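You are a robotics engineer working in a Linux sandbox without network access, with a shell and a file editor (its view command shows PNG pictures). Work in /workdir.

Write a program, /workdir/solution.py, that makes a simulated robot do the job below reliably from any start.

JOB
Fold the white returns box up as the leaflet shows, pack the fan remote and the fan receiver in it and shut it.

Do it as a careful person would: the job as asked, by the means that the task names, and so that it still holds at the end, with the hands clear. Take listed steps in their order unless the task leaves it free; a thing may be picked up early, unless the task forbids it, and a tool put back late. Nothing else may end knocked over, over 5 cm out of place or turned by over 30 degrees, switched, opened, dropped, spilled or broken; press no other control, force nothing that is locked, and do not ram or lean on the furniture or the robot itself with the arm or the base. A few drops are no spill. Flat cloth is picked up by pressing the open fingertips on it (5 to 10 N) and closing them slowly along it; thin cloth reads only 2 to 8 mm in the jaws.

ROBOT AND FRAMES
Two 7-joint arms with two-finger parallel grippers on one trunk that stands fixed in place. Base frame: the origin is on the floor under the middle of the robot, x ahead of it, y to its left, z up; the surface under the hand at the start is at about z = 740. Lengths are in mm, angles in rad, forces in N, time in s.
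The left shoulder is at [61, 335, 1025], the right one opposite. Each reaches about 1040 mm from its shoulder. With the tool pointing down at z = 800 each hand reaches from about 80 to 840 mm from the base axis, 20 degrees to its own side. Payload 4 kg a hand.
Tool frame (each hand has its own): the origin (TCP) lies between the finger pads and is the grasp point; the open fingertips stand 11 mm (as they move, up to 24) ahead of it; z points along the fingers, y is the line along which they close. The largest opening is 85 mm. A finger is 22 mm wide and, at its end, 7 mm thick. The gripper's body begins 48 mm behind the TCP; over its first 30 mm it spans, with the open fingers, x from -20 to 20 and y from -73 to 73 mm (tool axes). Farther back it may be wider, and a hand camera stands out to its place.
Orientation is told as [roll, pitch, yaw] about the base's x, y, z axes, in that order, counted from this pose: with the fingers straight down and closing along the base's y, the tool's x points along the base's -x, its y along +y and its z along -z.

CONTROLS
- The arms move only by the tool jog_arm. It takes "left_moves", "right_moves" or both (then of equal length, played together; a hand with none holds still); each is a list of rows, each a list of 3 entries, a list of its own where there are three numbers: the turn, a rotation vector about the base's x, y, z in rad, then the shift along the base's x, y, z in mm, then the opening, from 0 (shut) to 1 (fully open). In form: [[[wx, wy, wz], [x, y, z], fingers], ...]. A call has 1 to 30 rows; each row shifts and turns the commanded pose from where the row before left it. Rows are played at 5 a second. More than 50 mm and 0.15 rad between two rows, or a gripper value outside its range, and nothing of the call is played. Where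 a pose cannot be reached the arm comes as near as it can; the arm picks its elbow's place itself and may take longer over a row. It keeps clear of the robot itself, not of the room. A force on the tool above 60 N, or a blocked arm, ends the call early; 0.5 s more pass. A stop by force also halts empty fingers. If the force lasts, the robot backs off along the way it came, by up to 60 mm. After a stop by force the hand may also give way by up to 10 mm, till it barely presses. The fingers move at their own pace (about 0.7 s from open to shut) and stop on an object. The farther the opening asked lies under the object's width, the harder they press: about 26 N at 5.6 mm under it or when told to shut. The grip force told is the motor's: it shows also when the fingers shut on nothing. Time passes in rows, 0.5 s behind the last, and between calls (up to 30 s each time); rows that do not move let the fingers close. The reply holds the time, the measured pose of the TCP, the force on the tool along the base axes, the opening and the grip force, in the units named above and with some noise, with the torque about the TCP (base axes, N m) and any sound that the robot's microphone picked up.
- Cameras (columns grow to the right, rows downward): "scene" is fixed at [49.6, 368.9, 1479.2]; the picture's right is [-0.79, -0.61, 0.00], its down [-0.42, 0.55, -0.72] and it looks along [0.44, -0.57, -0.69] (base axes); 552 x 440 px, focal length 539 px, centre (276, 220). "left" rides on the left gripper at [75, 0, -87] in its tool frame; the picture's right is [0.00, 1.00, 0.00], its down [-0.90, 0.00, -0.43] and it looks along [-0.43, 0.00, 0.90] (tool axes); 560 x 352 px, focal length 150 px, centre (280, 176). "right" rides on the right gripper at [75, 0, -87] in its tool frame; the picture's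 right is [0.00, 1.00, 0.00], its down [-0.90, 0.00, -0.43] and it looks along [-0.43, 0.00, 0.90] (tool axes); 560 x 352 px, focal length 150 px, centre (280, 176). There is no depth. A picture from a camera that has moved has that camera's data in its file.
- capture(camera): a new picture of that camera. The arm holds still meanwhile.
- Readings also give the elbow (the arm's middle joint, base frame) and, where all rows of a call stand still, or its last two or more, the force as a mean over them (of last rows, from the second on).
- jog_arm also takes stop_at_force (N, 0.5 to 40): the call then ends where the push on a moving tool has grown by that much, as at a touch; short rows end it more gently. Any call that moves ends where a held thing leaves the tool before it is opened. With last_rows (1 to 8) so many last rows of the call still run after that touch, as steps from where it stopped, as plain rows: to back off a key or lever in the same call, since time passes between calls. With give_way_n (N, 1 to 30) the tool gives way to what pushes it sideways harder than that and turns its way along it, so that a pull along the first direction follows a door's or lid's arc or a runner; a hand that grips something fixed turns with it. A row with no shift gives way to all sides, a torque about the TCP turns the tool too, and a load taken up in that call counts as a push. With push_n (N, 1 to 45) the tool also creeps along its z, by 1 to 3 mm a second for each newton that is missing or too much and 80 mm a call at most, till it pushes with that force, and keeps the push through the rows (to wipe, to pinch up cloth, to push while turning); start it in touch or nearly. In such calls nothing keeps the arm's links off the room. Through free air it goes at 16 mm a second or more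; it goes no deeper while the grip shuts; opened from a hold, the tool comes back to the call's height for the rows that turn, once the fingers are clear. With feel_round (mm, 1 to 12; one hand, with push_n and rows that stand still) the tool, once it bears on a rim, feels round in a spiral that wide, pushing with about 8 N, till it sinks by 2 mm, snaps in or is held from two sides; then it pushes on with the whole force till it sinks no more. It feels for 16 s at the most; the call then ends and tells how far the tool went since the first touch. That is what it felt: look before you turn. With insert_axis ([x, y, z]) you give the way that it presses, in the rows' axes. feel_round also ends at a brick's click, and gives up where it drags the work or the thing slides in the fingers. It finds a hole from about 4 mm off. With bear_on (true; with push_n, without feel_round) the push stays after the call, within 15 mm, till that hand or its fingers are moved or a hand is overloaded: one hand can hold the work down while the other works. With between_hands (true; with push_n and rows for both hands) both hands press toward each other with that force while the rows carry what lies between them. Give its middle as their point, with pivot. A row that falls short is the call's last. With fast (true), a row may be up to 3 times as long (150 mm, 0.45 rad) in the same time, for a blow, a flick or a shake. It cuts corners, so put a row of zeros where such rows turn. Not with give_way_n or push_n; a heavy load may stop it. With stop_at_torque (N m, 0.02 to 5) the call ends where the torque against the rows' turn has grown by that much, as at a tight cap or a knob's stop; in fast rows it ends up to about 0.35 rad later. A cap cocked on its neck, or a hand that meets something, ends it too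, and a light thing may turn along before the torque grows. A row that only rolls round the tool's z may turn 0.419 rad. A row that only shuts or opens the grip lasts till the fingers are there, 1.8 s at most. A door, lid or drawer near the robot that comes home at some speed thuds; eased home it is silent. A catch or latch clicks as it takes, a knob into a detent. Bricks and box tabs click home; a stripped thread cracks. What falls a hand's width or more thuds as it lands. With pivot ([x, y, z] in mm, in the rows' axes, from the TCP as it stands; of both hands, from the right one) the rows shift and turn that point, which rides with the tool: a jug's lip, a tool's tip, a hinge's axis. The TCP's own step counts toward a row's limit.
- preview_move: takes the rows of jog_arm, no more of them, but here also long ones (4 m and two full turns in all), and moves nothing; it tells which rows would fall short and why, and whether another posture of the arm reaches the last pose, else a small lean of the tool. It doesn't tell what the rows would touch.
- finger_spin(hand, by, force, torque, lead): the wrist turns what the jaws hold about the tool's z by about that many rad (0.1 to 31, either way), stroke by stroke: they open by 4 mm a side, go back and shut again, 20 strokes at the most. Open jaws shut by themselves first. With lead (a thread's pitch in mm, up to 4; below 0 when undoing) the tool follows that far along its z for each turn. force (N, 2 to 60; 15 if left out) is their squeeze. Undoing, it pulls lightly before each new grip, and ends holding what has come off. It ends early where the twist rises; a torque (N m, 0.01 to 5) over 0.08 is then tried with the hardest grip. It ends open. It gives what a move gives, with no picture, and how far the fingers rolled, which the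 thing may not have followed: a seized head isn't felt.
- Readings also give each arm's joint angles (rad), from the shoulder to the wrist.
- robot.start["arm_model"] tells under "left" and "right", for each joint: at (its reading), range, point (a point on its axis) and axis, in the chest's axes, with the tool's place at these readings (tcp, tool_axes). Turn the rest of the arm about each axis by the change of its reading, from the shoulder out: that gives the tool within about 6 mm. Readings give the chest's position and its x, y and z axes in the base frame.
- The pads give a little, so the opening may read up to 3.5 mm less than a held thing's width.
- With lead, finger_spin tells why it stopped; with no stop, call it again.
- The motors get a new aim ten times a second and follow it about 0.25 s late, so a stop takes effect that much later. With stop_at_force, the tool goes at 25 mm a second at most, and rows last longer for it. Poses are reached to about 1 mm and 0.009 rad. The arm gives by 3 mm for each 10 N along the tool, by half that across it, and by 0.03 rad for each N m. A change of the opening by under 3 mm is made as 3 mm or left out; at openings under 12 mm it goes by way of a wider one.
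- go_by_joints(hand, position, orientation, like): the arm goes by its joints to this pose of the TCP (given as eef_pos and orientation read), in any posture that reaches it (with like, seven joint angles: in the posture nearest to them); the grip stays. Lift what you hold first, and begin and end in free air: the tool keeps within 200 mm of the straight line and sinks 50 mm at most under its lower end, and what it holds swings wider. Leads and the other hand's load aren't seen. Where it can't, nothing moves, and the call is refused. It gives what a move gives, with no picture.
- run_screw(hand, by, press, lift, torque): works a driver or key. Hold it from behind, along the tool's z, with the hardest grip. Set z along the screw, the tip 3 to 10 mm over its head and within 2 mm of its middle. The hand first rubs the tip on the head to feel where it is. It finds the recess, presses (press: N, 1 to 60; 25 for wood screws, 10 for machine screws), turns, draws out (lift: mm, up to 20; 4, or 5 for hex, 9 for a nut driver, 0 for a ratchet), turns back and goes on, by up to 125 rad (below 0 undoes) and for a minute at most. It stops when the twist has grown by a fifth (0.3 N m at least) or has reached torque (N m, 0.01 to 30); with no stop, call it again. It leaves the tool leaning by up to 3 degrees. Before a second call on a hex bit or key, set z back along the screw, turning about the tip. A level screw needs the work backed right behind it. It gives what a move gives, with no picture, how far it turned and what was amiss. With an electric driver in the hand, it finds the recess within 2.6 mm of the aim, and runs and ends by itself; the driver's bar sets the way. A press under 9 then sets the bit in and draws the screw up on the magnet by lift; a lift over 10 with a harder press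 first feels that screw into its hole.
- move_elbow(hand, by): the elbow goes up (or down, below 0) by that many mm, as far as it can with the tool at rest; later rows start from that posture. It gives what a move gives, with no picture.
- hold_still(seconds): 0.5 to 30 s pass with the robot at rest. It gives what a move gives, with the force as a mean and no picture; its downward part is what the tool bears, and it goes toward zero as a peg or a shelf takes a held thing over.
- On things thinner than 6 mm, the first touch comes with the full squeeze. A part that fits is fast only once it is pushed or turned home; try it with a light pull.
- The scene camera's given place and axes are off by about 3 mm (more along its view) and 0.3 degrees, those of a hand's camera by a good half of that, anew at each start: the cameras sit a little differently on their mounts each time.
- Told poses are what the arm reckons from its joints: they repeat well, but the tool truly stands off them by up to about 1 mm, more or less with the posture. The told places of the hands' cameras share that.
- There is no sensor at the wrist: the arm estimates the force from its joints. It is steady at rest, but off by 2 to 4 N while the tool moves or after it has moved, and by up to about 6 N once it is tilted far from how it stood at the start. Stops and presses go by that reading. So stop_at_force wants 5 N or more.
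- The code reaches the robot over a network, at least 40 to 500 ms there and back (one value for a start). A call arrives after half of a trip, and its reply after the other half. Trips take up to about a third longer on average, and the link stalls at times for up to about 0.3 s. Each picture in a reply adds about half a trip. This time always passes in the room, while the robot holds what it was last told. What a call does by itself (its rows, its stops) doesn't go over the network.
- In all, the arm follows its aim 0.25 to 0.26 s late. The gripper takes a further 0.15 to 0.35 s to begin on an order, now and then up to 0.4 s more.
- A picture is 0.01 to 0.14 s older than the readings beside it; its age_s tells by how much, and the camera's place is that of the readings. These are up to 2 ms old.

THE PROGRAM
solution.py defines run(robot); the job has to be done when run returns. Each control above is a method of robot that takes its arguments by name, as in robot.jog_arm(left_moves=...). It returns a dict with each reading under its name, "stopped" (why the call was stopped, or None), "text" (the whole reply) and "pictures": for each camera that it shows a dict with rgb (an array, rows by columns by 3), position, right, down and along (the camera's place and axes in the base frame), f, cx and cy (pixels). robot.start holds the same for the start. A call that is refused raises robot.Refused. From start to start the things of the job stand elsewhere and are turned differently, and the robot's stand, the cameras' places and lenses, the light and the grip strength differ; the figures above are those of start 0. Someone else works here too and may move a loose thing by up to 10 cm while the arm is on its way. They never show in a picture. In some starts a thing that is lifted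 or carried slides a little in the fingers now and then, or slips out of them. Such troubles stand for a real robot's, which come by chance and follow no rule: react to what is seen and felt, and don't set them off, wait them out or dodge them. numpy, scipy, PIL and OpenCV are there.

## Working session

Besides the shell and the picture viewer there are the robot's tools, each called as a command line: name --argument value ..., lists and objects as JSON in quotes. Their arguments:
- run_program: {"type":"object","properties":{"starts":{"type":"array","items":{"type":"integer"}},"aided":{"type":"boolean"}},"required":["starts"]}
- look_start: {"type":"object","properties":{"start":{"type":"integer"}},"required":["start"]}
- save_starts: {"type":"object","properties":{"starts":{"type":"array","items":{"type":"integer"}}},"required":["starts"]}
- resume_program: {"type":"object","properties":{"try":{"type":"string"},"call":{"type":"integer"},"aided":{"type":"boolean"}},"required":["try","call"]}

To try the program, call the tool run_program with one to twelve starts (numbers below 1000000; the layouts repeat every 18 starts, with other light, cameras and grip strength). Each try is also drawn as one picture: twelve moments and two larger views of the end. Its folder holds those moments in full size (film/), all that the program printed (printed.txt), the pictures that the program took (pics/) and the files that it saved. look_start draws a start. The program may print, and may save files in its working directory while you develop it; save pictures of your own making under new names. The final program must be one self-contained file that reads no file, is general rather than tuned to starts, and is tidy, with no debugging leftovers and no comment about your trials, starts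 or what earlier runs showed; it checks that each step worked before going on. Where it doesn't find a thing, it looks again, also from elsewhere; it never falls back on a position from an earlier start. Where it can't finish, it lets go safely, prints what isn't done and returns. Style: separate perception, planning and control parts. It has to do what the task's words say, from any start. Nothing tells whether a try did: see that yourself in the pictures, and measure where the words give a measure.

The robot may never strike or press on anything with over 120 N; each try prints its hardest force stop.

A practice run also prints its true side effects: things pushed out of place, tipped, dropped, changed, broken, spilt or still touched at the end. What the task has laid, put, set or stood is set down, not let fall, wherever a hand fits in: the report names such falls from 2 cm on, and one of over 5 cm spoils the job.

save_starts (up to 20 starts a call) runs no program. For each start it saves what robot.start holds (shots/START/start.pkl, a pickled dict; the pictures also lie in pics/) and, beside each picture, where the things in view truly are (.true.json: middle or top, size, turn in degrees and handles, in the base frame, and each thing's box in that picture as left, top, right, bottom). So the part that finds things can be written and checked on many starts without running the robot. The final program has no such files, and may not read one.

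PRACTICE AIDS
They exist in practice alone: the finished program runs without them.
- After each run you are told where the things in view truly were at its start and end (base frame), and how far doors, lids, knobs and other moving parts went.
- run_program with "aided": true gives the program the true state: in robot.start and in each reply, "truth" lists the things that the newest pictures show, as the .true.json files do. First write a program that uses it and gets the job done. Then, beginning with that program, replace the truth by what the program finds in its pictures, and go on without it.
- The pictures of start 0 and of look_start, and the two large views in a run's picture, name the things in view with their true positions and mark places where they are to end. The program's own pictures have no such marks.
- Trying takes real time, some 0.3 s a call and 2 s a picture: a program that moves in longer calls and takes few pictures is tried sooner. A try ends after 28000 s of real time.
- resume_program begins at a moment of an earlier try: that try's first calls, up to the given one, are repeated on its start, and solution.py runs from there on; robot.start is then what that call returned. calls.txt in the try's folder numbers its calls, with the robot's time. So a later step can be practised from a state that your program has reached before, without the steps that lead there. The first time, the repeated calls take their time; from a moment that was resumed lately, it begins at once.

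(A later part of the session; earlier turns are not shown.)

```bash
cd /workdir; cat src/b_see.py
```

```text
# ======================================================================================
# Perception
# ======================================================================================

MAP_CORNER, MAP_SIZE = (140, -820), (780, 1300)
ITEM_AREA = cuboid((230, 850), (-450, 440), (0,))
FINE = 3
FAIR_MATCH, GOOD_MATCH = 0.36, 0.55


def ramp(values, zero, one):
    return np.clip((values - zero) / (one - zero), 0, 1)


def disc(diameter):
    return cv2.getStructuringElement(cv2.MORPH_ELLIPSE, (diameter, diameter))


def fill(canvas, points, value):
    """Fills the convex hull of some points, given in pixels."""
    cv2.fillConvexPoly(canvas, cv2.convexHull(np.int32(np.round(points * 16))), value, shift=4)


def hand_parts(opening):
    """Convex bodies that hold a gripper, its camera and the arm behind them, in tool axes."""
    fingers = [np.vstack([cuboid((-13, 13), side * (opening / 2 + vec(-2, 10)), (fingertip_lead(opening) + 2, -15)),
                          cuboid((-22, 22), side * vec(8, 50 + 0.3 * opening), (-48,))]) for side in (-1, 1)]
    body = [cuboid((-32, 32), (-70, 70), (-42, -80)), cuboid((20, 104), (-26, 26), (-62, -112))]
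    return fingers + body + [cuboid((-50, 50), (-50, 50), (-z, -z - 40)) for z in range(80, 340, 40)]


class View:
    """A picture of a hand's camera, with maps from 0 to 1 of what each pixel looks like."""

    def __init__(self, picture, reading, mount_error=(0, 0, 0)):
        self.axes = np.column_stack([picture["right"], picture["down"], picture["along"]])
        self.position = vec(*picture["position"]) + self.axes @ mount_error
        self.focal, self.centre = picture["f"], vec(picture["cx"], picture["cy"]) - 0.5
        rgb = np.float32(picture["rgb"])
        self.seen = self.clear_of_robot(rgb.shape[:2], reading)

        light = rgb.mean(axis=2)
        warmth = (rgb[..., 0] - rgb[..., 2]) / (light + 60)
        usable = warmth[(self.seen > 0) & (light > 0.5 * np.median(light[self.seen > 0]))]
        wood = np.percentile(usable, 70)
        white = np.median(np.append(usable[usable < wood - 0.2], wood - 0.33))
        warmth = (warmth - white) / (wood - white)
        bench_light = np.median(light[(self.seen > 0) & (warmth > 0.7)])
        thin_lines = 1 - light / (cv2.morphologyEx(light, cv2.MORPH_CLOSE, disc(7)) + 1)

        self.not_wood = ramp(warmth, 0.72, 0.22)
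        self.card = self.not_wood * ramp(thin_lines, 0.5, 0.12) * ramp(light / bench_light, 0.2, 0.35)
        self.blue = ramp(warmth, -0.15, -0.6)
        self.black = ramp(light / (cv2.dilate(light, disc(11)) + 1), 0.8, 0.45) * self.not_wood * ramp(warmth, -0.9, -0.55)

    def clear_of_robot(self, shape, reading):
        seen = np.ones(shape, np.float32)
        for hand in HANDS:
            pose = pose_in(reading, hand)
            for part in hand_parts(pose.opening):
                corners = pose.position + part @ pose.axes.T
                if ((corners - self.position) @ self.axes[:, 2]).min() > 15:
                    fill(seen, self.project(corners), 0)
        seen[round(0.7 * shape[0]):] = 0
        return seen

    def project(self, points):
        local = (points - self.position) @ self.axes
        return np.clip(self.focal * local[..., :2] / np.maximum(local[..., 2:], 1), -2000, 2000) + self.centre

    def from_above(self, image, height, step):
        """A map of the picture laid out on a level plane; rows run along x and columns along y."""
        x, y = np.meshgrid(*(np.arange(0, size, step) + corner for corner, size in zip(MAP_CORNER, MAP_SIZE)),
                           indexing="ij")
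        pixels = np.float32(self.project(np.dstack([x, y, np.full(x.shape, BENCH + height)])))
        return cv2.remap(np.float32(image), pixels, None, cv2.INTER_LINEAR)


def bench_map(views, kind, height, step):
    """From above: 1 where the views show this kind of surface, -1 where not, 0 where they can't tell."""
    votes = sum(view.from_above((2 * getattr(view, kind) - 1) * view.seen, height, step) for view in views)
    return votes / np.maximum(sum(view.from_above(view.seen, height, step) for view in views), 1)


def nearest_view(views, place):
    return min(views, key=lambda view: np.linalg.norm(view.position - place.point((0, 0, 0))))


def map_pixels(points, step):
    return (points[:, :2] - MAP_CORNER)[:, ::-1] / step


def stencil(shapes, yaw, step, radius):
    """Shapes that lie round the origin, turned and drawn from above."""
    canvas = np.zeros((2 * radius + 1,) * 2, np.float32)
    for shape in shapes:
        fill(canvas, (shape @ turn(UP, yaw).T)[:, 1::-1] / step + radius, 1)
    return canvas


def contrast(votes, inner, outer):
    """For each place of two stencils on a map: by how much the map is higher under the first, up to 1."""
    return cv2.filter2D(votes, -1, inner / inner.sum() - outer / outer.sum(), borderType=cv2.BORDER_CONSTANT) / 2


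def outline_contrast(votes, inside):
    return contrast(votes, inside - cv2.erode(inside, disc(5)), cv2.dilate(inside, disc(9)) - inside)


def search(scores_at, yaws, step, allowed=None):
    """The frame with the highest score over all places and yaws."""
    _, (column, row), yaw = max((*cv2.minMaxLoc(scores_at(yaw), allowed)[1::2], yaw) for yaw in yaws)
    return Frame(MAP_CORNER[0] + row * step, MAP_CORNER[1] + column * step, yaw)


class Comparison:
    """Compares drawings of a model with a map of a view, by their edges, in a window round some points."""

    def __init__(self, view, image, points, margin, backdrop=0):
        pixels = view.project(points)
        size = np.array(image.shape[::-1])
        self.corner = np.clip(pixels.min(0) - margin, 0, size - 8).astype(int)
        end = np.clip(pixels.max(0) + margin, self.corner + 8, size).astype(int)
        window = np.s_[self.corner[1]:end[1], self.corner[0]:end[0]]
        self.view, self.image, self.seen = view, np.float32(image[window]), view.seen[window]
        self.backdrop = backdrop

    def drawing(self, shapes):
        """The picture of convex shapes, each given with its value and painted over the earlier ones."""
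        canvas = np.full(np.multiply(self.image.shape, FINE), 255 * self.backdrop, np.uint8)
        for corners, value in shapes:
            fill(canvas, (self.view.project(corners) - self.corner + 0.5) * FINE - 0.5, 255 * value)
        return cv2.resize(canvas, self.image.shape[::-1], interpolation=cv2.INTER_AREA) / np.float32(255)

    def edges(self, image, blur):
        image = cv2.GaussianBlur(image * self.seen, (0, 0), blur)
        return ((image - cv2.GaussianBlur(image, (0, 0), 2 * blur)) * self.seen).ravel()

    def misfit(self, shapes, blur):
        return self.edges(self.drawing(shapes) - self.image, blur)

    def match(self, shapes):
        """The share of the drawing's edges that the picture bears out."""
        expected = self.edges(self.drawing(shapes) - 0.5, 1.2)
        return expected @ self.edges(self.image - 0.5, 1.2) / (expected @ expected + 1)


def settle(misfit, values, steps, blurs):
    """Adjusts values till the misfit is least, from coarse to fine; steps are worth about a pixel each."""
    values = np.array(values, float)
    for blur in blurs:
        residual = misfit(values, blur)
        for _ in range(5):
            slopes = np.array([misfit(values + step / 2, blur) - misfit(values - step / 2, blur) for step in np.diag(steps)])
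            change = -np.linalg.solve(slopes @ slopes.T + 0.02 / blur ** 3 * np.eye(len(steps)), slopes @ residual)
            change *= min(1, 2 * blur / (np.abs(change).max() + 1e-6))
            trials = [(misfit(values + gain * change * steps, blur), gain) for gain in (1, 2.2)]
            better, gain = min(trials, key=lambda trial: trial[0] @ trial[0])
            if better @ better >= residual @ residual:
                break
            values, residual = values + gain * change * steps, better
            if gain * np.abs(change).max() < 0.1 * blur:
                break
    return values


def measure_mount_error(pictures, reading, hand):
    """How far a camera sits off its told place, in its own axes, from how it sees its open fingers.

    The reading goes with the last picture. The other pictures only add a brighter background.
    """
    view, pose = View(pictures[-1], reading), pose_in(reading, hand)
    view.seen[:], told = 1, view.position
    pads = [cuboid((-11.7, 10.3), side * vec(42.5, 50), (9.4, -30)) for side in (-1, 1)]
    backs = [cuboid((-8.2, 6.8), side * vec(42.5, 55.5), (2.4, -30)) for side in (-1, 1)]
    fingers = [(pose.position + part @ pose.axes.T, 0) for part in pads + backs]
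    light = np.max([picture["rgb"].mean(axis=2) for picture in pictures], axis=0)
    comparison = Comparison(view, light, pose.position + cuboid((-11, 11), (-52, 52), (9,)) @ pose.axes.T, 9, backdrop=1)
    comparison.image = ramp(comparison.image, 0, np.percentile(comparison.image, 70))

    def misfit(error, blur):
        view.position = told + view.axes @ error
        return comparison.misfit(fingers, blur)

    error = settle(misfit, (0, 0, 0), (0.8, 0.8, 1.5), (3, 2, 1, 1))
    view.position = told + view.axes @ error
    return error if comparison.match(fingers) > FAIR_MATCH else None


# ---------------------------------------------------------------- the box

BORDERS = {name: panel.borders() for name, panel in PANELS.items()}


def lie_on_panel(name, points):
    starts, _, normals = BORDERS[name]
    return (points[:, :2] @ normals.T < (starts * normals).sum(axis=1)).all(axis=1)


def cut_edges(name):
    """The corners and the normals of short pieces of a panel's brown cut edges, in the flat blank."""
    pieces, directions = [], []
    for start, end, normal in zip(*BORDERS[name]):
        stations = np.linspace(start, end, int(np.linalg.norm(end - start) // 18) + 2)
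        for ends in zip(stations, stations[1:]):
            beyond = np.mean(ends, axis=0)[None] + 0.8 * normal
            if not any(lie_on_panel(other, beyond)[0] for other in PANELS):
                pieces.append([(*point, z) for point in ends for z in (0, 2 * HALF_CARD)])
                directions.append((*normal, 0))
    return np.reshape(pieces, (-1, 4, 3)), np.reshape(directions, (-1, 3))


CUT_EDGES = {name: cut_edges(name) for name in PANELS}


def box_shapes(box, eye):
    """What a camera at eye sees of the box: white panels, and the cut edges that face it unhidden."""
    placed = box.placements()
    pieces = np.vstack([CUT_EDGES[name][0] @ matrix.T + shift for name, (matrix, shift) in placed.items()])
    normals = np.vstack([CUT_EDGES[name][1] @ matrix.T for name, (matrix, _) in placed.items()])
    sights = pieces.mean(axis=1) - eye
    visible = (sights * normals).sum(axis=1) < 0
    for name, (matrix, shift) in placed.items():
        origin, rays = (eye - shift) @ matrix, sights @ matrix
        way = (HALF_CARD - origin[2]) / (rays[:, 2] + 1e-9)
        visible &= ~((0 < way) & (way < 0.9999) & lie_on_panel(name, origin + way[:, None] * rays))
    slabs = map(np.vstack, zip(box.outlines(0), box.outlines(2 * HALF_CARD)))
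    return [(slab, 1) for slab in slabs] + [(piece, 0) for piece in pieces[visible]]


def fit_box(view, guesses, creases):
    """The box that best explains a view, with how well it matches.

    The fit starts from each guess. It adjusts the box's place and the named creases.
    """
    comparison = Comparison(view, view.card, np.vstack([box.corners() for box in guesses]), 45)

    def cost(box):
        return np.square(comparison.misfit(box_shapes(box, view.position), 1.5)).sum()

    def refined(box, names, blurs):
        def changed(values):
            return replace(box, frame=Frame(*values[:3])).folded(dict(zip(names, values[3:])))

        return changed(settle(lambda values, blur: comparison.misfit(box_shapes(changed(values), view.position), blur),
                              [box.frame.x, box.frame.y, box.frame.yaw, *(box.angles[name] for name in names)],
                              [2, 2, 0.7] + [2.5] * len(names), blurs))

    starts = [*guesses, *(refined(guess, [], (5, 2.5)) for guess in guesses)]
    box = min((refined(start, creases, (2.5, 1.5)) for start in starts), key=cost)
    for name in creases:
        rival = min((box.folded({name: angle}) for angle in range(0, 121, 6)), key=cost)
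        box = min(box, rival, key=cost)
    box = refined(box, creases, (1.5, 1))
    return box, comparison.match(box_shapes(box, view.position))


def search_box(views, shape):
    """A box that is folded like shape, at the place on the whole bench where it fits best."""
    step = 5
    votes, outlines = bench_map(views, "card", HALF_CARD, step), replace(shape, frame=ROOM).outlines()
    frame = search(lambda yaw: outline_contrast(votes, stencil(outlines, yaw, step, 72)), range(0, 360, 5), step)
    return replace(shape, frame=frame)


def find_blank(views):
    """The flat blank, or None."""
    rough = search_box(views, Box(ROOM))
    box, match = fit_box(nearest_view(views, rough.frame.at(0, 60)), [rough], [])
    return box if match > FAIR_MATCH else None


def find_box(view, guesses, creases):
    """The box with the named creases measured, or None. Where no guess fits well, it is searched for."""
    box, match = fit_box(view, guesses, creases)
    if match < GOOD_MATCH:
        frame = search_box([view], guesses[0]).frame
        box, match = fit_box(view, [box, *(replace(guess, frame=frame) for guess in guesses)], creases)
    return box if match > FAIR_MATCH else None


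# ---------------------------------------------------------------- the items and other things

def search_item(views, item, area):
    """The place within an area where an item's pale marks and its outline on the wood fit best."""
    step = 2
    colour, not_wood = (bench_map(views, kind, item.height, step) for kind in (item.colour, "not_wood"))
    allowed = np.zeros(colour.shape, np.uint8)
    fill(allowed, map_pixels(area, step), 1)

    def scores(yaw):
        body, marks = (stencil(shapes, yaw, step, 38) for shapes in ([item.corners(ROOM)], item.mark_corners(ROOM)))
        return contrast(colour, cv2.erode(body, disc(3)) * (1 - marks), marks) + 0.4 * outline_contrast(not_wood, body)

    return search(scores, range(0, 360, 5), step, allowed)


def find_item(views, item, area=ITEM_AREA):
    """The place of an item, or None. Its marks repeat, so places shifted along it are compared too."""
    rough = search_item(views, item, area)
    view = nearest_view(views, rough)
    comparison = Comparison(view, getattr(view, item.colour), item.corners(rough), 26)

    def shapes(place):
        return [(item.corners(place), 1)] + [(mark, 0) for mark in item.mark_corners(place)]

    def refined(place):
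        return Frame(*settle(lambda values, blur: comparison.misfit(shapes(Frame(*values)), blur),
                             [place.x, place.y, place.yaw], [1.5, 1.5, 2], (1.5, 1)))

    place = refined(rough)
    rivals = [replace(place.at(shift, 0), yaw=place.yaw + flip) for shift in range(-24, 25, 6) for flip in (0, 180)]
    place = refined(max(rivals, key=lambda rival: comparison.match(shapes(rival))))
    return place if comparison.match(shapes(place)) > FAIR_MATCH else None


def find_clutter(views, known):
    """Points where the views show no bare bench, apart from the outlines of known things."""
    step = 5
    covered = np.uint8(bench_map(views, "not_wood", 0, step) > 0)
    explained = np.zeros_like(covered)
    for outline in known:
        fill(explained, map_pixels(outline, step), 1)
    covered = cv2.morphologyEx(covered & ~cv2.dilate(explained, disc(9)), cv2.MORPH_OPEN, disc(7))
    return np.insert(np.argwhere(covered) * step + MAP_CORNER, 2, BENCH, axis=1)
```

```bash
cd /workdir; cat src/c_plan.py
```

```text
# ======================================================================================
# Planning
# ======================================================================================

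WORK_X_RANGE = (400, 470)
WORK_Y = 10
LEAFLET_ROOM = 190
SURE_BENCH_X = 355
WRIST_REACH = (262, 715)
SURVEY_SHIFTS = ((0, 0), (90, -70), (-50, 70), (90, 70), (-50, -70))
LOW_CARRY, HIGH_CARRY = 26, 74
BEFORE_BOX = -150


def room_around(frame, half_length, half_width, points):
    """How far points keep from a rectangle round a frame's origin; below zero where one lies in it."""
    along, across, _ = np.abs(frame.local(points)).T
    return np.min(np.maximum(along - half_length, across - half_width), initial=np.inf)


def is_near(frame, goal, distance, angle):
    return frame.distance(goal) < distance and abs(wrap(frame.yaw - goal.yaw)) < angle


# ---------------------------------------------------------------- reach and viewpoints

def reach_margin(hand, pose):
    distance = np.linalg.norm(pose.wrist - SHOULDER[hand])
    return min(distance - WRIST_REACH[0], WRIST_REACH[1] - distance)


def within_reach(hand, pose):
    """The pose, shifted toward the shoulder or away from it as far as the arm needs."""
    offset = pose.wrist - SHOULDER[hand]
    nearest, farthest = np.sqrt(np.maximum((np.array(WRIST_REACH) + (15, -15)) ** 2 - offset[2] ** 2, 0))
    level = np.linalg.norm(offset[:2])
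    return pose.moved(vec(*offset[:2], 0) / level * (np.clip(level, nearest, farthest) - level))


def reaching_lean(hand, point):
    """The way from the fingers to the wrist: upright where the arm can reach so, else leaning."""
    offset = (point - SHOULDER[hand]) * (1, 1, 0)
    distance = np.linalg.norm(offset)
    reachable = np.clip(distance, WRIST_REACH[0] + 35, WRIST_REACH[1] - 45)
    return offset / distance * (reachable - distance) + UP * WRIST_BEHIND_TCP


def survey_poses(attempt):
    """Poses from which the two cameras see the whole bench; each attempt has other ones."""
    dx, dy = SURVEY_SHIFTS[attempt % len(SURVEY_SHIFTS)]
    return {hand: ROOM.pose((410 + dx, y + dy, 250), leaning((-1, 0, 0), 20), (1, 0, 0), FULL_OPENING)
            for hand, y in (("left", 170), ("right", -250))}


def box_viewpoints(hand, frame, v):
    """Poses for a look at the box from over v, the best one first."""
    return [within_reach(hand, frame.pose((u, v, z), leaning(OWN_SIDE[hand], 8), AHEAD, FULL_OPENING))
            for u, z in ((35, 170), (10, 260), (80, 220))]


def item_viewpoint(place):
    return within_reach("left", ROOM.pose((place.x - 45, place.y, 125), UP, (1, 0, 0), FULL_OPENING))


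# ---------------------------------------------------------------- where the box goes

def work_frame(clutter):
    """The place for folding: within reach of both hands, and with room for them before the leaflet."""
    x, y, _ = clutter.T
    leaflet = np.min(x[(x > 500) & (-330 < y) & (y < 200)], initial=np.inf)
    return Frame(float(np.clip(leaflet - LEAFLET_ROOM, *WORK_X_RANGE)), WORK_Y, 180)


def slide_path(start, goal):
    """Places of the box on its way: first it is turned and brought in line, then slid along the bench."""
    middle = (0, 55, 0)
    first, last = start.point(middle), goal.point(middle)
    corner = vec(last[0], first[1] + 0.2 * (last[1] - first[1]), BENCH)
    swing = wrap(goal.yaw - start.yaw)
    stations = [(first + t * (corner - first), start.yaw + t * swing) for t in np.linspace(0, 1, 5)]
    stations += [(corner + t * (last - corner), goal.yaw) for t in (0.5, 1)]
    return [Frame(*(point - turn(UP, yaw) @ middle)[:2], yaw) for point, yaw in stations]


def slide_tracks(box, goal):
    """The tracks of two fingertips that press on the card and take the box to a goal.

    They press as far apart as the bench and the folds allow, since that turns the card best. They
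    go somewhat beyond the goal, since the card lags. The one that has less far to go presses less.
    """
    path = slide_path(box.frame, goal)
    on_bench = [v for v in (295, 255, 215) if box.frame.point((0, v, 0))[0] > SURE_BENCH_X]
    spots = {"left": -172 if box.angles["inner wall"] < 10 else -18,
             "right": max(on_bench, default=160) if box.angles["flap"] < 10 else 200}
    points = {hand: np.array([frame.point((0, v, 0)) for frame in path]) for hand, v in spots.items()}
    steps = {hand: np.linalg.norm(np.diff(track, axis=0), axis=1) + 1 for hand, track in points.items()}
    tracks = {}
    for hand, track in points.items():
        way, share = track[-1] - track[0], steps[hand] / np.maximum(*steps.values())
        track = track + np.outer(np.linspace(0, 1, len(track)), way * (0.1 + 4 / max(np.linalg.norm(way), 8)))
        track[:, 2] += 0.5 - 7.5 * np.append(share, share[-1]) ** 2
        tracks[hand] = [ROOM.pose(ROOM.local(point), reaching_lean(hand, point), (1, 0, 0)) for point in track]
    return tracks


# ---------------------------------------------------------------- where the items go

@dataclass(frozen=True)
class Transfer:
    """A move of an item to a goal, as poses: over its middle, taking it, on the way, and setting it down."""
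    item: Item
    goal: Frame
    hover: Pose
    grip: Pose
    way: list
    release: Pose


def plan_transfer(item, stations, along, cramped=False):
    """The move through stations, each a place and a height, with the item held along mm from its middle."""
    def holding(place, height, lean, along):
        facing_ahead = replace(place, yaw=wrap(place.yaw, 180))
        return facing_ahead.pose((along, 0, height + 6 + FINGER_HALF_WIDTH * sin(abs(lean))),
                                 leaning((1, 0, 0), lean), (1, 0, 0), item.width - 8)

    def margin(lean):
        return min(reach_margin("left", holding(*station, lean, along)) for station in stations)

    leans = (0, -8, 8, -15, 15)
    lean = next((lean for lean in leans if margin(lean) > 0), max(leans, key=margin))
    rise, room = (60, 12) if cramped else (22, 24)
    hover = holding(stations[0][0], rise, lean, 0).opened(item.width + room)
    grip, *way, release = (holding(*station, lean, along) for station in stations)
    return Transfer(item, stations[-1][0], hover, grip, way, release)


def is_in_the_way(item, place, work):
    """Whether the item lies nearer than the flat blank and the fingers at its end reach."""
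    return work.local(item.corners(place))[:, 1].max() > -228


def parking_transfer(item, place, obstacles, work):
    """The move to the nearest free place to the left of the work place."""
    spots = [Frame(work.x + dx, work.y + dy, 0) for dx in range(-40, 241, 20) for dy in (270, 300)]
    free = [spot for spot in spots if room_around(spot, item.length / 2, item.width / 2, obstacles) > 32]
    if not free:
        raise StepFailed(f"there is no room to put the {item.name} aside")
    goal = min(free, key=place.distance)
    return plan_transfer(item, [(place, 0), (place, LOW_CARRY), (goal, LOW_CARRY), (goal, 14), (goal, 0)], 0)


def is_over_floor(place, frame):
    u, v, _ = frame.local(place.point((0, 0, 0)))
    return abs(u) < HALF_WIDTH and abs(v) < HALF_DEPTH


def lies_inside(item, place, frame):
    """Whether the item lies on the box's floor, clear of where the wings and the flap come down."""
    u, v, _ = frame.local(item.corners(place)).T
    return np.abs(u).max() < 79 and -63 < v.min() and v.max() < 76


def crowds_the_box(place, frame):
    """Whether an item lies so close beside the box that the gripper has no room to take it."""
    tray = frame.point(cuboid(np.linspace(-88, 88, 12), np.linspace(-78, 130, 12), (0,)))
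    return not is_over_floor(place, frame) and room_around(place, 55, 66, tray) < 0


def free_berth(item, frame, obstacles):
    """The first berth in which the item and the fingers beside it keep clear of obstacles, or None."""
    for u, v, held_at in item.berths:
        if min(room_around(frame.at(u, v), item.length / 2, item.width / 2, obstacles),
               room_around(frame.at(held_at, v), FINGER_HALF_WIDTH, item.width / 2 + 11, obstacles)) > 0.5:
            return u, v, held_at
    return None


def packing_transfer(item, place, frame, berth):
    """The move into a berth. The item is carried low, and lifted only to get over the front wall."""
    u, v, held_at = berth
    goal, inside = frame.at(u, v), is_over_floor(place, frame)
    own_u, own_v, _ = frame.local(place.point((0, 0, 0)))
    if own_v < BEFORE_BOX:
        before = frame.at(u, BEFORE_BOX)
        approach = [(place, LOW_CARRY), (frame.at(own_u, BEFORE_BOX), LOW_CARRY), (before, LOW_CARRY), (before, HIGH_CARRY)]
    else:
        approach = [(place, HIGH_CARRY)]
    stations = [(place, 2 * HALF_CARD * inside), *approach, (goal, HIGH_CARRY), (goal, 48), (goal, 2 * HALF_CARD)]
    return plan_transfer(item, stations, u - held_at, cramped=inside)
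```

```bash
cd /workdir; cat src/d_ctrl.py
```

```text
# ======================================================================================
# Control: the arms
# ======================================================================================

ROWS_PER_SECOND, ROWS_PER_CALL, ROW_TURN = 5, 30, 0.145
NEWTONS_PER_MM = 2.3
LAST_JOINT_SENSE = {"left": -1, "right": 1}


class Arms:
    """Plays paths of poses and keeps track of what each hand was last told."""

    def __init__(self, robot):
        self.robot = robot
        self.reading = robot.start
        self.clicks = 0
        self.aim = {hand: self.measured(hand) for hand in HANDS}

    def measured(self, hand):
        return pose_in(self.reading, hand)

    def force(self, hand):
        return vec(*self.reading[f"{hand}_ft_force"])

    def take_up(self, hand):
        """Counts the next rows from where the hand really is, which takes out the arm's own error."""
        self.aim[hand] = self.measured(hand).opened(self.aim[hand].opening)

    def note(self, reply):
        self.reading = reply
        self.clicks += sum(line.count("click") for line in reply["text"].splitlines() if line.startswith("heard"))

    def wait(self, seconds):
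        self.note(self.robot.hold_still(seconds=seconds))

    def rows(self, paths):
        """For each hand, the rows along its path and the pose after each. The hands keep in step."""
        played = {hand: [] for hand in paths}
        starts = {hand: self.aim[hand] for hand in paths}
        for index in range(max(map(len, paths.values()))):
            ends = {hand: path[min(index, len(path) - 1)] for hand, path in paths.items()}
            turns = {hand: Rotation.from_matrix(ends[hand].axes @ starts[hand].axes.T).as_rotvec() for hand in paths}
            shifts = {hand: ends[hand].position - starts[hand].position for hand in paths}
            count = int(np.ceil(max(max(np.linalg.norm(shifts[hand]) * ROWS_PER_SECOND / ends[hand].speed,
                                        np.linalg.norm(turns[hand]) / ROW_TURN, 1) for hand in paths) - 1e-6))
            for hand, end in ends.items():
                row = [(turns[hand] / count).tolist(), (shifts[hand] / count).tolist(), end.opening / FULL_OPENING]
                for part in np.arange(1, count + 1) / count:
                    axes = Rotation.from_rotvec(turns[hand] * part).as_matrix() @ starts[hand].axes
                    played[hand].append((row, Pose(starts[hand].position + shifts[hand] * part, axes, end.opening)))
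            starts = ends
        return played

    def move(self, paths, carrying=False, **options):
        """Plays a list of poses for each hand named in paths; fails if the hands don't get there.

        Card that slips off a finger ends a call like a lost load and slackens both arms. Unless
        something is carried, both hands then go back to their aims and the path goes on.
        """
        played = self.rows(paths)
        for first in range(0, max(map(len, played.values())), ROWS_PER_CALL):
            part = {hand: rows[first:first + ROWS_PER_CALL] for hand, rows in played.items()}
            moves = {f"{hand}_moves": [row for row, _ in rows] for hand, rows in part.items()}
            try:
                self.note(self.robot.jog_arm(**moves, **options))
            except self.robot.Refused as refusal:
                raise StepFailed(f"the robot refused a move ({refusal})") from refusal
            self.aim.update({hand: rows[-1][1] for hand, rows in part.items()})
            stopped = self.reading["stopped"]
            if stopped:
                rest = {hand: [self.aim[hand]] for hand in HANDS}
                for hand in HANDS:
                    self.take_up(hand)
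                slip = re.search(r"row (\d+).*held thing left", stopped)
                if carrying or not slip:
                    raise StepFailed(stopped)
                for hand, rows in played.items():
                    rest[hand] = [pose for _, pose in rows[first + int(slip[1]) - 1:]]
                return self.move(rest, **options)
        for hand in paths:
            aim, real = self.aim[hand], self.measured(hand)
            off_turn = Rotation.from_matrix(aim.axes @ real.axes.T).magnitude()
            if np.linalg.norm(aim.position - real.position) > 35 or off_turn > 0.12:
                raise StepFailed(f"the {hand} hand did not get to its place")

    def way(self, hand, pose, height):
        """A path to a pose that crosses over with the fingertips no lower than height above the bench."""
        def raised(low):
            return low.moved(UP * max(0, BENCH + height - low.tip[2]))

        start, end = raised(self.aim[hand]), raised(pose)
        middle = replace(end, position=(start.position + end.position) / 2,
                         axes=Rotation.from_matrix([start.axes, end.axes]).mean().as_matrix())
        if start.axes[:, 0] @ end.axes[:, 0] < -0.2:
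            middle = replace(middle, axes=ROOM.pose((0, 0, 0), UP, (1, 0, 0)).axes)
        return [start, middle, end, pose]

    def go(self, poses, height=85, carrying=False):
        """Brings hands through free air to poses in free air."""
        self.move({hand: self.way(hand, pose, height) for hand, pose in poses.items()}, carrying)
        for hand in poses:
            self.take_up(hand)

    def turn_cameras_ahead(self, poses):
        """Goes to upright poses with the cameras ahead, round the way that unwinds the last joint."""
        paths = {}
        for hand, pose in poses.items():
            start = self.aim[hand]
            swing = wrap(-np.degrees(np.arctan2(start.axes[1, 0], start.axes[0, 0])))
            wound = np.degrees(self.reading[f"{hand}_joint angles"][6])
            swing = min(swing - 360, swing, swing + 360, key=lambda s: abs(wound + LAST_JOINT_SENSE[hand] * s))
            middle = replace(pose, position=(start.position + pose.position) / 2, axes=turn(UP, swing / 2) @ start.axes)
            paths[hand] = [middle, pose]
        self.move(paths)

    def press(self, hand, force):
        """Goes on down, or eases off, till a hand that bears on something presses with this force."""
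        for _ in range(3):
            missing = force - self.force(hand)[2]
            if abs(missing) < 3:
                break
            self.move({hand: [self.aim[hand].moved(-UP * np.clip(0.9 * missing / NEWTONS_PER_MM, -14, 10), 30)]})

    def lower(self, hand, pose):
        """Goes gently down to a pose; returns by how much a touch kept the hand above it."""
        self.take_up(hand)
        with suppress(StepFailed):
            self.move({hand: [pose.moved(0, 25)]}, carrying=True, stop_at_force=10)
        return (self.measured(hand).position - pose.position)[2]

    def set_opening(self, hand, opening):
        self.move({hand: [self.aim[hand].opened(opening)] * 4})

    def lift(self, hands, height=130):
        """Takes hands straight up off the work, gently at first."""
        def path(aim):
            return [aim.moved(UP * 35, 70), aim.moved(UP * max(35, BENCH + height - aim.tip[2]))]

        self.move({hand: path(self.aim[hand]) for hand in hands})
        for hand in hands:
            self.take_up(hand)


# ======================================================================================
# Control: what the hands do with the card and the items
# ======================================================================================

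def fingertip(frame, hand, place, lean, speed=TRAVEL_SPEED):
    """Shut jaws at a place, leaning to their own side to leave room for the other hand."""
    return frame.pose(place, leaning(OWN_SIDE[hand], lean), AHEAD, speed=speed)


class Section:
    """Poses of open jaws in the upright plane across a crease; the outer finger's pad does the work.

    s runs outward from the crease and z upward from the bench.
    """

    def __init__(self, frame, crease, outward, camera, opening):
        self.frame, self.camera, self.opening = frame, camera, opening
        self.crease, self.outward = vec(*crease, 0), vec(*outward, 0)

    def at(self, s, z, speed=TRAVEL_SPEED, lean=4.5, opening=None):
        opening = self.opening if opening is None else opening
        side = np.sign(np.cross(-UP, self.camera) @ self.outward)
        return self.frame.pose(self.crease + s * self.outward + z * UP, leaning(self.outward, lean), self.camera,
                               opening, (0, side * opening / 2), speed)

    def arc(self, radius, angle, speed, lean=4.5):
        """The fingertip on the outer face of a panel that stands at this angle."""
        s = radius * cos(angle) + HALF_CARD * sin(angle)
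        z = radius * sin(angle) + HALF_CARD * (1 - cos(angle)) + np.interp(angle, (150, 170), (0, 1.5))
        return self.at(s, z, speed, lean)

    def moved(self, shift):
        return Section(self.frame.moved(shift), self.crease[:2], self.outward[:2], self.camera, self.opening)


def slide_card(arms, tracks):
    """Slides the card under a fingertip of each hand, which follow their tracks."""
    arms.go({hand: track[0].moved(UP * 30) for hand, track in tracks.items()}, height=150)
    arms.move({hand: [track[0].moved(0, 50)] + [pose.moved(0, 100) for pose in track] for hand, track in tracks.items()})
    arms.lift(HANDS, 150)


def pin_card(arms, hand, frame, v, lean):
    """Holds the card down on the bench with a fingertip."""
    arms.go({hand: fingertip(frame, hand, (0, v, 18), lean)}, height=100)
    arms.move({hand: [fingertip(frame, hand, (0, v, -13), lean, 50)]})
    if arms.force(hand)[2] < 15:
        raise StepFailed("the finger found nothing to hold down")


def pry_up(arms, hand, section, length):
    """Starts a flat panel's fold, so that a finger fits under it; the finger ends just outside its edge.

    The pad presses on the edge and carries it up by friction, while the other hand, which pins the
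    card, leans against the push. Returns the section, moved by as much as the card has given way.
    """
    holder = OTHER[hand]
    pinned, before = arms.aim[holder], arms.measured(holder).position
    braced = pinned.moved(section.frame.axes @ section.outward * 4.5)
    radius = length - 12.5
    arms.go({hand: section.at(length + 8, 10)}, height=80)
    arms.move({hand: [section.at(length + 7, -1, 40), section.at(radius, -1, 30)]
               + [section.at(radius * cos(a), radius * sin(a), 16) for a in (10, 22, 35, 48)],
               holder: [pinned, braced]})
    arms.move({hand: [section.at(length + 7, 23, 60)], holder: [pinned]})
    return section.moved(1.15 * (arms.measured(holder).position - before))


def reach_under(arms, hand, section, length, flat):
    """Brings the finger down just outside a panel, which is pried up first if it lies flat."""
    if flat:
        section = pry_up(arms, hand, section, length)
    else:
        arms.go({hand: section.at(length + 8, 10)}, height=80)
    arms.move({hand: [section.at(length + 6, 2, 70)]})
    return section


def fold_over(arms, hand, section, radius, angle, dwell, lean=lambda angle: 4.5):
    """Folds a panel over to an angle and holds it there, since it springs about half way back."""
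    arms.move({hand: [section.at(radius, 2 + 7.5 * sin(lean(0) - 4.5), 40, lean(0))]
               + [section.arc(radius, a, 35, lean(a)) for a in (15, 30, 45)]
               + [section.arc(radius, a, 60, lean(a)) for a in np.linspace(62, angle, 6)]})
    if dwell:
        arms.wait(dwell)
    arms.move({hand: [section.arc(radius, a, 90, lean(a)) for a in np.linspace(angle, 90, 4)[1:]]
               + [section.at(30, radius, 90, lean(90)), section.at(30, 85, lean=lean(90))]})


def fold_side(arms, frame, su, dwell, flat):
    section = Section(frame, (su * HALF_WIDTH, 30), (su, 0), OWN_SIDE["right"], FULL_OPENING)
    fold_over(arms, "right", reach_under(arms, "right", section, WALL, flat), WALL - 11, 150, dwell)


def fold_wing(arms, frame, su, dwell, flat):
    section = Section(frame, (su * LID_HALF_WIDTH, 226), (su, 0), OWN_SIDE["right"], FULL_OPENING)
    fold_over(arms, "right", reach_under(arms, "right", section, TUCK, flat), TUCK - 11, 174, dwell)


def fold_flap(arms, frame, angle):
    """Folds the flap, which already stands off the bench."""
    section = Section(frame, (0, FLAP_CREASE), (0, 1), AHEAD, 40)
    arms.go({"right": section.at(TUCK + 10, 12, lean=20)})
    arms.move({"right": [section.at(TUCK + 8, 4, 60, 20)]})
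    fold_over(arms, "right", section, TUCK - 11, angle, 0, lambda a: np.interp(a, (0, 60, 130), (20, 10, 25)))


def fold_ear(arms, hand, frame, su, sv, dwell):
    """Sweeps an ear right round against its side, from where it springs back to a right angle.

    The finger pushes low down, where it turns the ear and not the side.
    """
    def at(angle, z=13, speed=110):
        along = vec(-su * sin(angle), sv * cos(angle), 0)
        push = vec(-su * cos(angle), -sv * sin(angle), 0)
        standoff = HALF_CARD + 11 * abs(push[0]) + 10 * abs(push[1])
        back = vec(su * np.interp(angle, (0, 120), (0.1, 0)), sv * np.interp(angle, (-30, 90), (0.1, 0.32)), 1)
        return frame.pose(vec(su * 89, sv * EAR_CREASE, z) + 44 * along - standoff * push, back, AHEAD, speed=speed)

    arms.go({hand: at(-32, speed=TRAVEL_SPEED)})
    arms.move({hand: [at(a) for a in np.linspace(0, 178, 9)] + [at(178)]})
    if dwell:
        arms.wait(dwell)
    arms.move({hand: [at(a) for a in np.linspace(178, 60, 6)[1:]] + [at(60, 85, TRAVEL_SPEED)]})


def straighten_side(arms, frame, su, past, dwell):
    """Pushes a side that leans outward back to past mm beyond upright."""
    def at(u, z, speed):
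        return frame.pose((su * u, -45, z), leaning(OWN_SIDE["left"], 15), AHEAD, 0, (FINGER_HALF_WIDTH * su, 0), speed)

    arms.go({"left": at(122, 36, TRAVEL_SPEED)})
    arms.move({"left": [at(HALF_WIDTH + HALF_CARD - past, 36, 70)]})
    if dwell:
        arms.wait(dwell)
    arms.move({"left": [at(110, 36, 100), at(110, 85, TRAVEL_SPEED)]})


def raise_front_wall(arms, frame, flat):
    """Gets under the inner wall, raises the front wall by it and starts the roll over the ears."""
    edge = Section(frame, (0, FRONT_TOP - WALL_TOP / 2), (0, -1), AHEAD, 50)
    edge = reach_under(arms, "left", edge, INNER_WALL + WALL_TOP / 2, flat)
    wall = Section(edge.frame, (0, -HALF_DEPTH), (0, -1), AHEAD, 50)

    def over_top(angle, speed):
        return wall.at(-3.5 - 35 * sin(angle), 56 + 35 * cos(angle), speed, 25)

    arms.move({"left": [edge.at(43 * cos(a), 43 * sin(a), 30) for a in (3, 12, 22, 35, 48, 60)]})
    arms.move({"left": [wall.at(87 * cos(a), 87 * sin(a), 60, lean) for a, lean in ((38, 12), (52, 20), (68, 25), (85, 25))]})
    arms.move({"left": [over_top(a, 60) for a in (20, 45, 70, 95, 120)]})
    arms.move({"left": [over_top(a, 90) for a in (90, 60, 30)] + [wall.at(54, 105, 120, 25), wall.at(100, 105, lean=25)]})


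def roll_inner_wall(arms, frame):
    """One finger stands the front wall up while the other rolls the inner wall down and squeezes it."""
    wall = Section(frame, (0, -HALF_DEPTH), (0, -1), AHEAD, 60)
    arms.go({"left": wall.at(118, 34, lean=35)}, height=80)
    arms.move({"left": [wall.at(64, 34, 80, 35), wall.at(HALF_CARD, 32, 60, 35)]})
    for z, lean, opening in ((28, 24, 52), (23, 12, 43), (18, 0, 34), (16, 0, 24), (14, 0, 16), (14, 0, 8)):
        arms.move({"left": [wall.at(HALF_CARD, z, 60, lean, opening)]})
    arms.wait(4)


def lock_front_wall(arms, frame):
    """With the jaws astride the rolled wall, presses its tabs into their slots till both have clicked.

    The hand leans so that its palm bears on the wall's top. Shutting the jaws brings the tabs
    over the slots; opening them under the load lets the tabs go in.
    """
    def astride(z, opening, speed=30):
        return frame.pose((-30, -EAR_CREASE, z), leaning(-AHEAD, 42), AHEAD, opening, speed=speed)

    def open_under_load():
        aim = arms.aim["left"].opened(16)
        arms.move({"left": [aim.moved(-UP * 0.3 * step) for step in range(1, 6)]})

    arms.move({"left": [frame.pose((0, -EAR_CREASE, z), UP, AHEAD, 20) for z in (16, 18, 20)]
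               + [astride(18, 20, TRAVEL_SPEED), astride(-6, 20)]})
    for _ in range(3):
        arms.press("left", 50)
        arms.wait(2)
        arms.press("left", 18)
        arms.set_opening("left", 0)
        arms.press("left", 47)
        open_under_load()
        if arms.clicks >= TABS:
            break
    arms.wait(2)
    arms.move({"left": [astride(20, 16), *[astride(20, 30)] * 3, astride(95, 30, 100)]})


def raise_back_wall(arms, frame):
    """Gets a finger under the flap, stands the back wall up by the lid, and lays the lid back."""
    edge = Section(frame, (0, FLAP_CREASE), (0, 1), AHEAD, 60)
    wall = Section(frame, (0, HALF_DEPTH), (0, 1), AHEAD, 60)
    way_up = [(200, 9, 40), (193, 20, 40), (187, 36, 35), (183, 52, 30), (180, 68, 20), (180, 82, 15), (180, 98, 15)]
    way_down = [(180, 82, 15), (182, 68, 20), (186, 52, 25), (192, 36, 35), (200, 22, 45), (205, 10, 55),
                (290, 15, 55), (320, 25, 35)]

    def swing(stations, speed):
        return [wall.at(r * cos(a), HALF_CARD + r * sin(a), speed, lean) for r, a, lean in stations]

    pry_up(arms, "right", edge, TUCK)
    arms.move({"right": [edge.at(52, 7, 120, 40), edge.at(8, 7, 60, 40)]})
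    arms.move({"right": swing(way_up[:2], 80) + swing(way_up[2:], 120)})
    arms.move({"right": swing(way_down, 120)})


class Closing:
    """Shuts the lid: the right hand brings it over, the left hand tucks the flap in.

    The right jaws are open: one finger bears on the lid while the other backs the box.
    """
    TUCK_RISE = 27

    def __init__(self, arms, frame):
        self.arms, self.frame = arms, frame

    def right(self, v, z, lean, opening=FULL_OPENING, speed=120):
        return self.frame.pose((0, v, z), leaning(OWN_SIDE["right"], lean), AHEAD, opening, (0, -opening / 2), speed)

    def left(self, v, z, speed=120):
        side = OWN_SIDE["left"]
        return self.frame.pose((0, v, z), leaning(side, 18), side, 0, (-FINGER_HALF_WIDTH, 0), speed)

    def behind_wall(self, radius, angle, opening=FULL_OPENING):
        return self.right(HALF_DEPTH + radius * cos(angle) + 7 * sin(angle),
                          HALF_CARD + radius * sin(angle) - 7 * cos(angle), 47, opening)

    @staticmethod
    def lid_point(distance, rise, standoff=0.0):
        """v and z of a point on the lid when that stands rise degrees above level."""
        return vec(HALF_DEPTH - distance * cos(rise) + standoff * sin(rise),
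                   HALF_CARD + WALL + distance * sin(rise) + standoff * cos(rise))

    def on_lid(self, rise, speed=80):
        distance = np.interp(rise, (0, 13, 27, 42), (81.5, 79.5, 77, 74.5))
        lean = min(50, rise + 7.5)
        return self.right(*self.lid_point(distance, rise, HALF_CARD + 7.5 * max(0, sin(rise - lean))), lean, speed=speed)

    def on_flap(self, rise, angle, distance=32, speed=50):
        slope = angle - rise
        offset = vec(-distance * cos(slope) - HALF_CARD * sin(slope), -distance * sin(slope) + HALF_CARD * cos(slope))
        return self.left(*(self.lid_point(LID_DEPTH, rise) + offset), speed)

    def bring_over(self):
        self.arms.go({"left": self.left(-95, 30), "right": self.right(315, 32, 45, 30)}, height=130)
        self.arms.move({"left": [self.left(-79, 30, 60)],
                        "right": [self.right(258, 32, 45, 30), self.behind_wall(180, 17, 30),
                                  self.behind_wall(175, 28, 30), self.behind_wall(165, 42), self.behind_wall(150, 58)]})
        self.arms.move({"right": [self.behind_wall(138, 75), *map(self.on_lid, (90, 70, 55))]})
        self.arms.move({"left": [self.left(-130, 35), self.left(-130, 140)], "right": [self.on_lid(50), self.on_lid(42)]})

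    def tuck_flap(self):
        rise = self.TUCK_RISE
        self.arms.move({"right": [self.on_lid(35), self.on_lid(rise)]})
        self.arms.move({"left": [self.on_flap(rise, 15, 36, 120)] + [self.on_flap(rise, a) for a in (45, 65, 80, 95, 114)]})
        self.arms.move({"left": [self.on_flap(20, 112), self.left(-62, 64, 40)],
                        "right": [self.on_lid(20, 40), self.on_lid(13, 40)]})
        self.arms.move({"left": [self.left(-105, 68), self.left(-130, 140)]})

    def reach_lid(self):
        self.arms.go({"right": self.on_lid(self.TUCK_RISE)}, height=130)
        self.arms.move({"right": [self.on_lid(13, 40)]})

    def press_shut(self, dwell):
        self.arms.move({"right": [self.on_lid(6, 40), self.on_lid(-0.5, 40)]})
        self.arms.wait(dwell)

    def let_go(self):
        aim = self.arms.aim["right"]
        self.arms.move({"right": [aim.moved(self.frame.axes @ shift, speed) for shift, speed in
                                  (((0, 8, 15), 30), ((0, 60, 60), 60), ((0, 130, 130), TRAVEL_SPEED))]})


def is_held(arms, item):
    return abs(arms.measured("left").opening - item.width) < 4


def pick_up(arms, transfer):
    """Goes down from the hover and takes the item."""
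    wide = transfer.grip.opened(transfer.hover.opening)
    arms.move({"left": [wide.moved(UP * (transfer.hover.position - wide.position))]})
    if arms.lower("left", wide) > 4:
        raise StepFailed(f"the fingers do not get down beside the {transfer.item.name}")
    arms.set_opening("left", transfer.grip.opening)
    if not is_held(arms, transfer.item):
        raise StepFailed(f"the {transfer.item.name} is not in the jaws")


def carry(arms, transfer):
    """Carries the held item over and sets it down. If that fails, it goes back to where it lay."""
    item = transfer.item
    try:
        arms.move({"left": [transfer.way[0].moved(0, 70), *transfer.way[1:]]}, carrying=True)
        if arms.lower("left", transfer.release) > 8 or not is_held(arms, item):
            raise StepFailed(f"the {item.name} did not get down to its place")
    except StepFailed:
        arms.wait(1)
        if is_held(arms, item):
            arms.go({"left": transfer.grip.moved(UP * 30)}, HIGH_CARRY + 10, carrying=True)
            arms.lower("left", transfer.grip)
        raise
    arms.set_opening("left", item.width + 6)
    arms.lift(["left"], 90)
```

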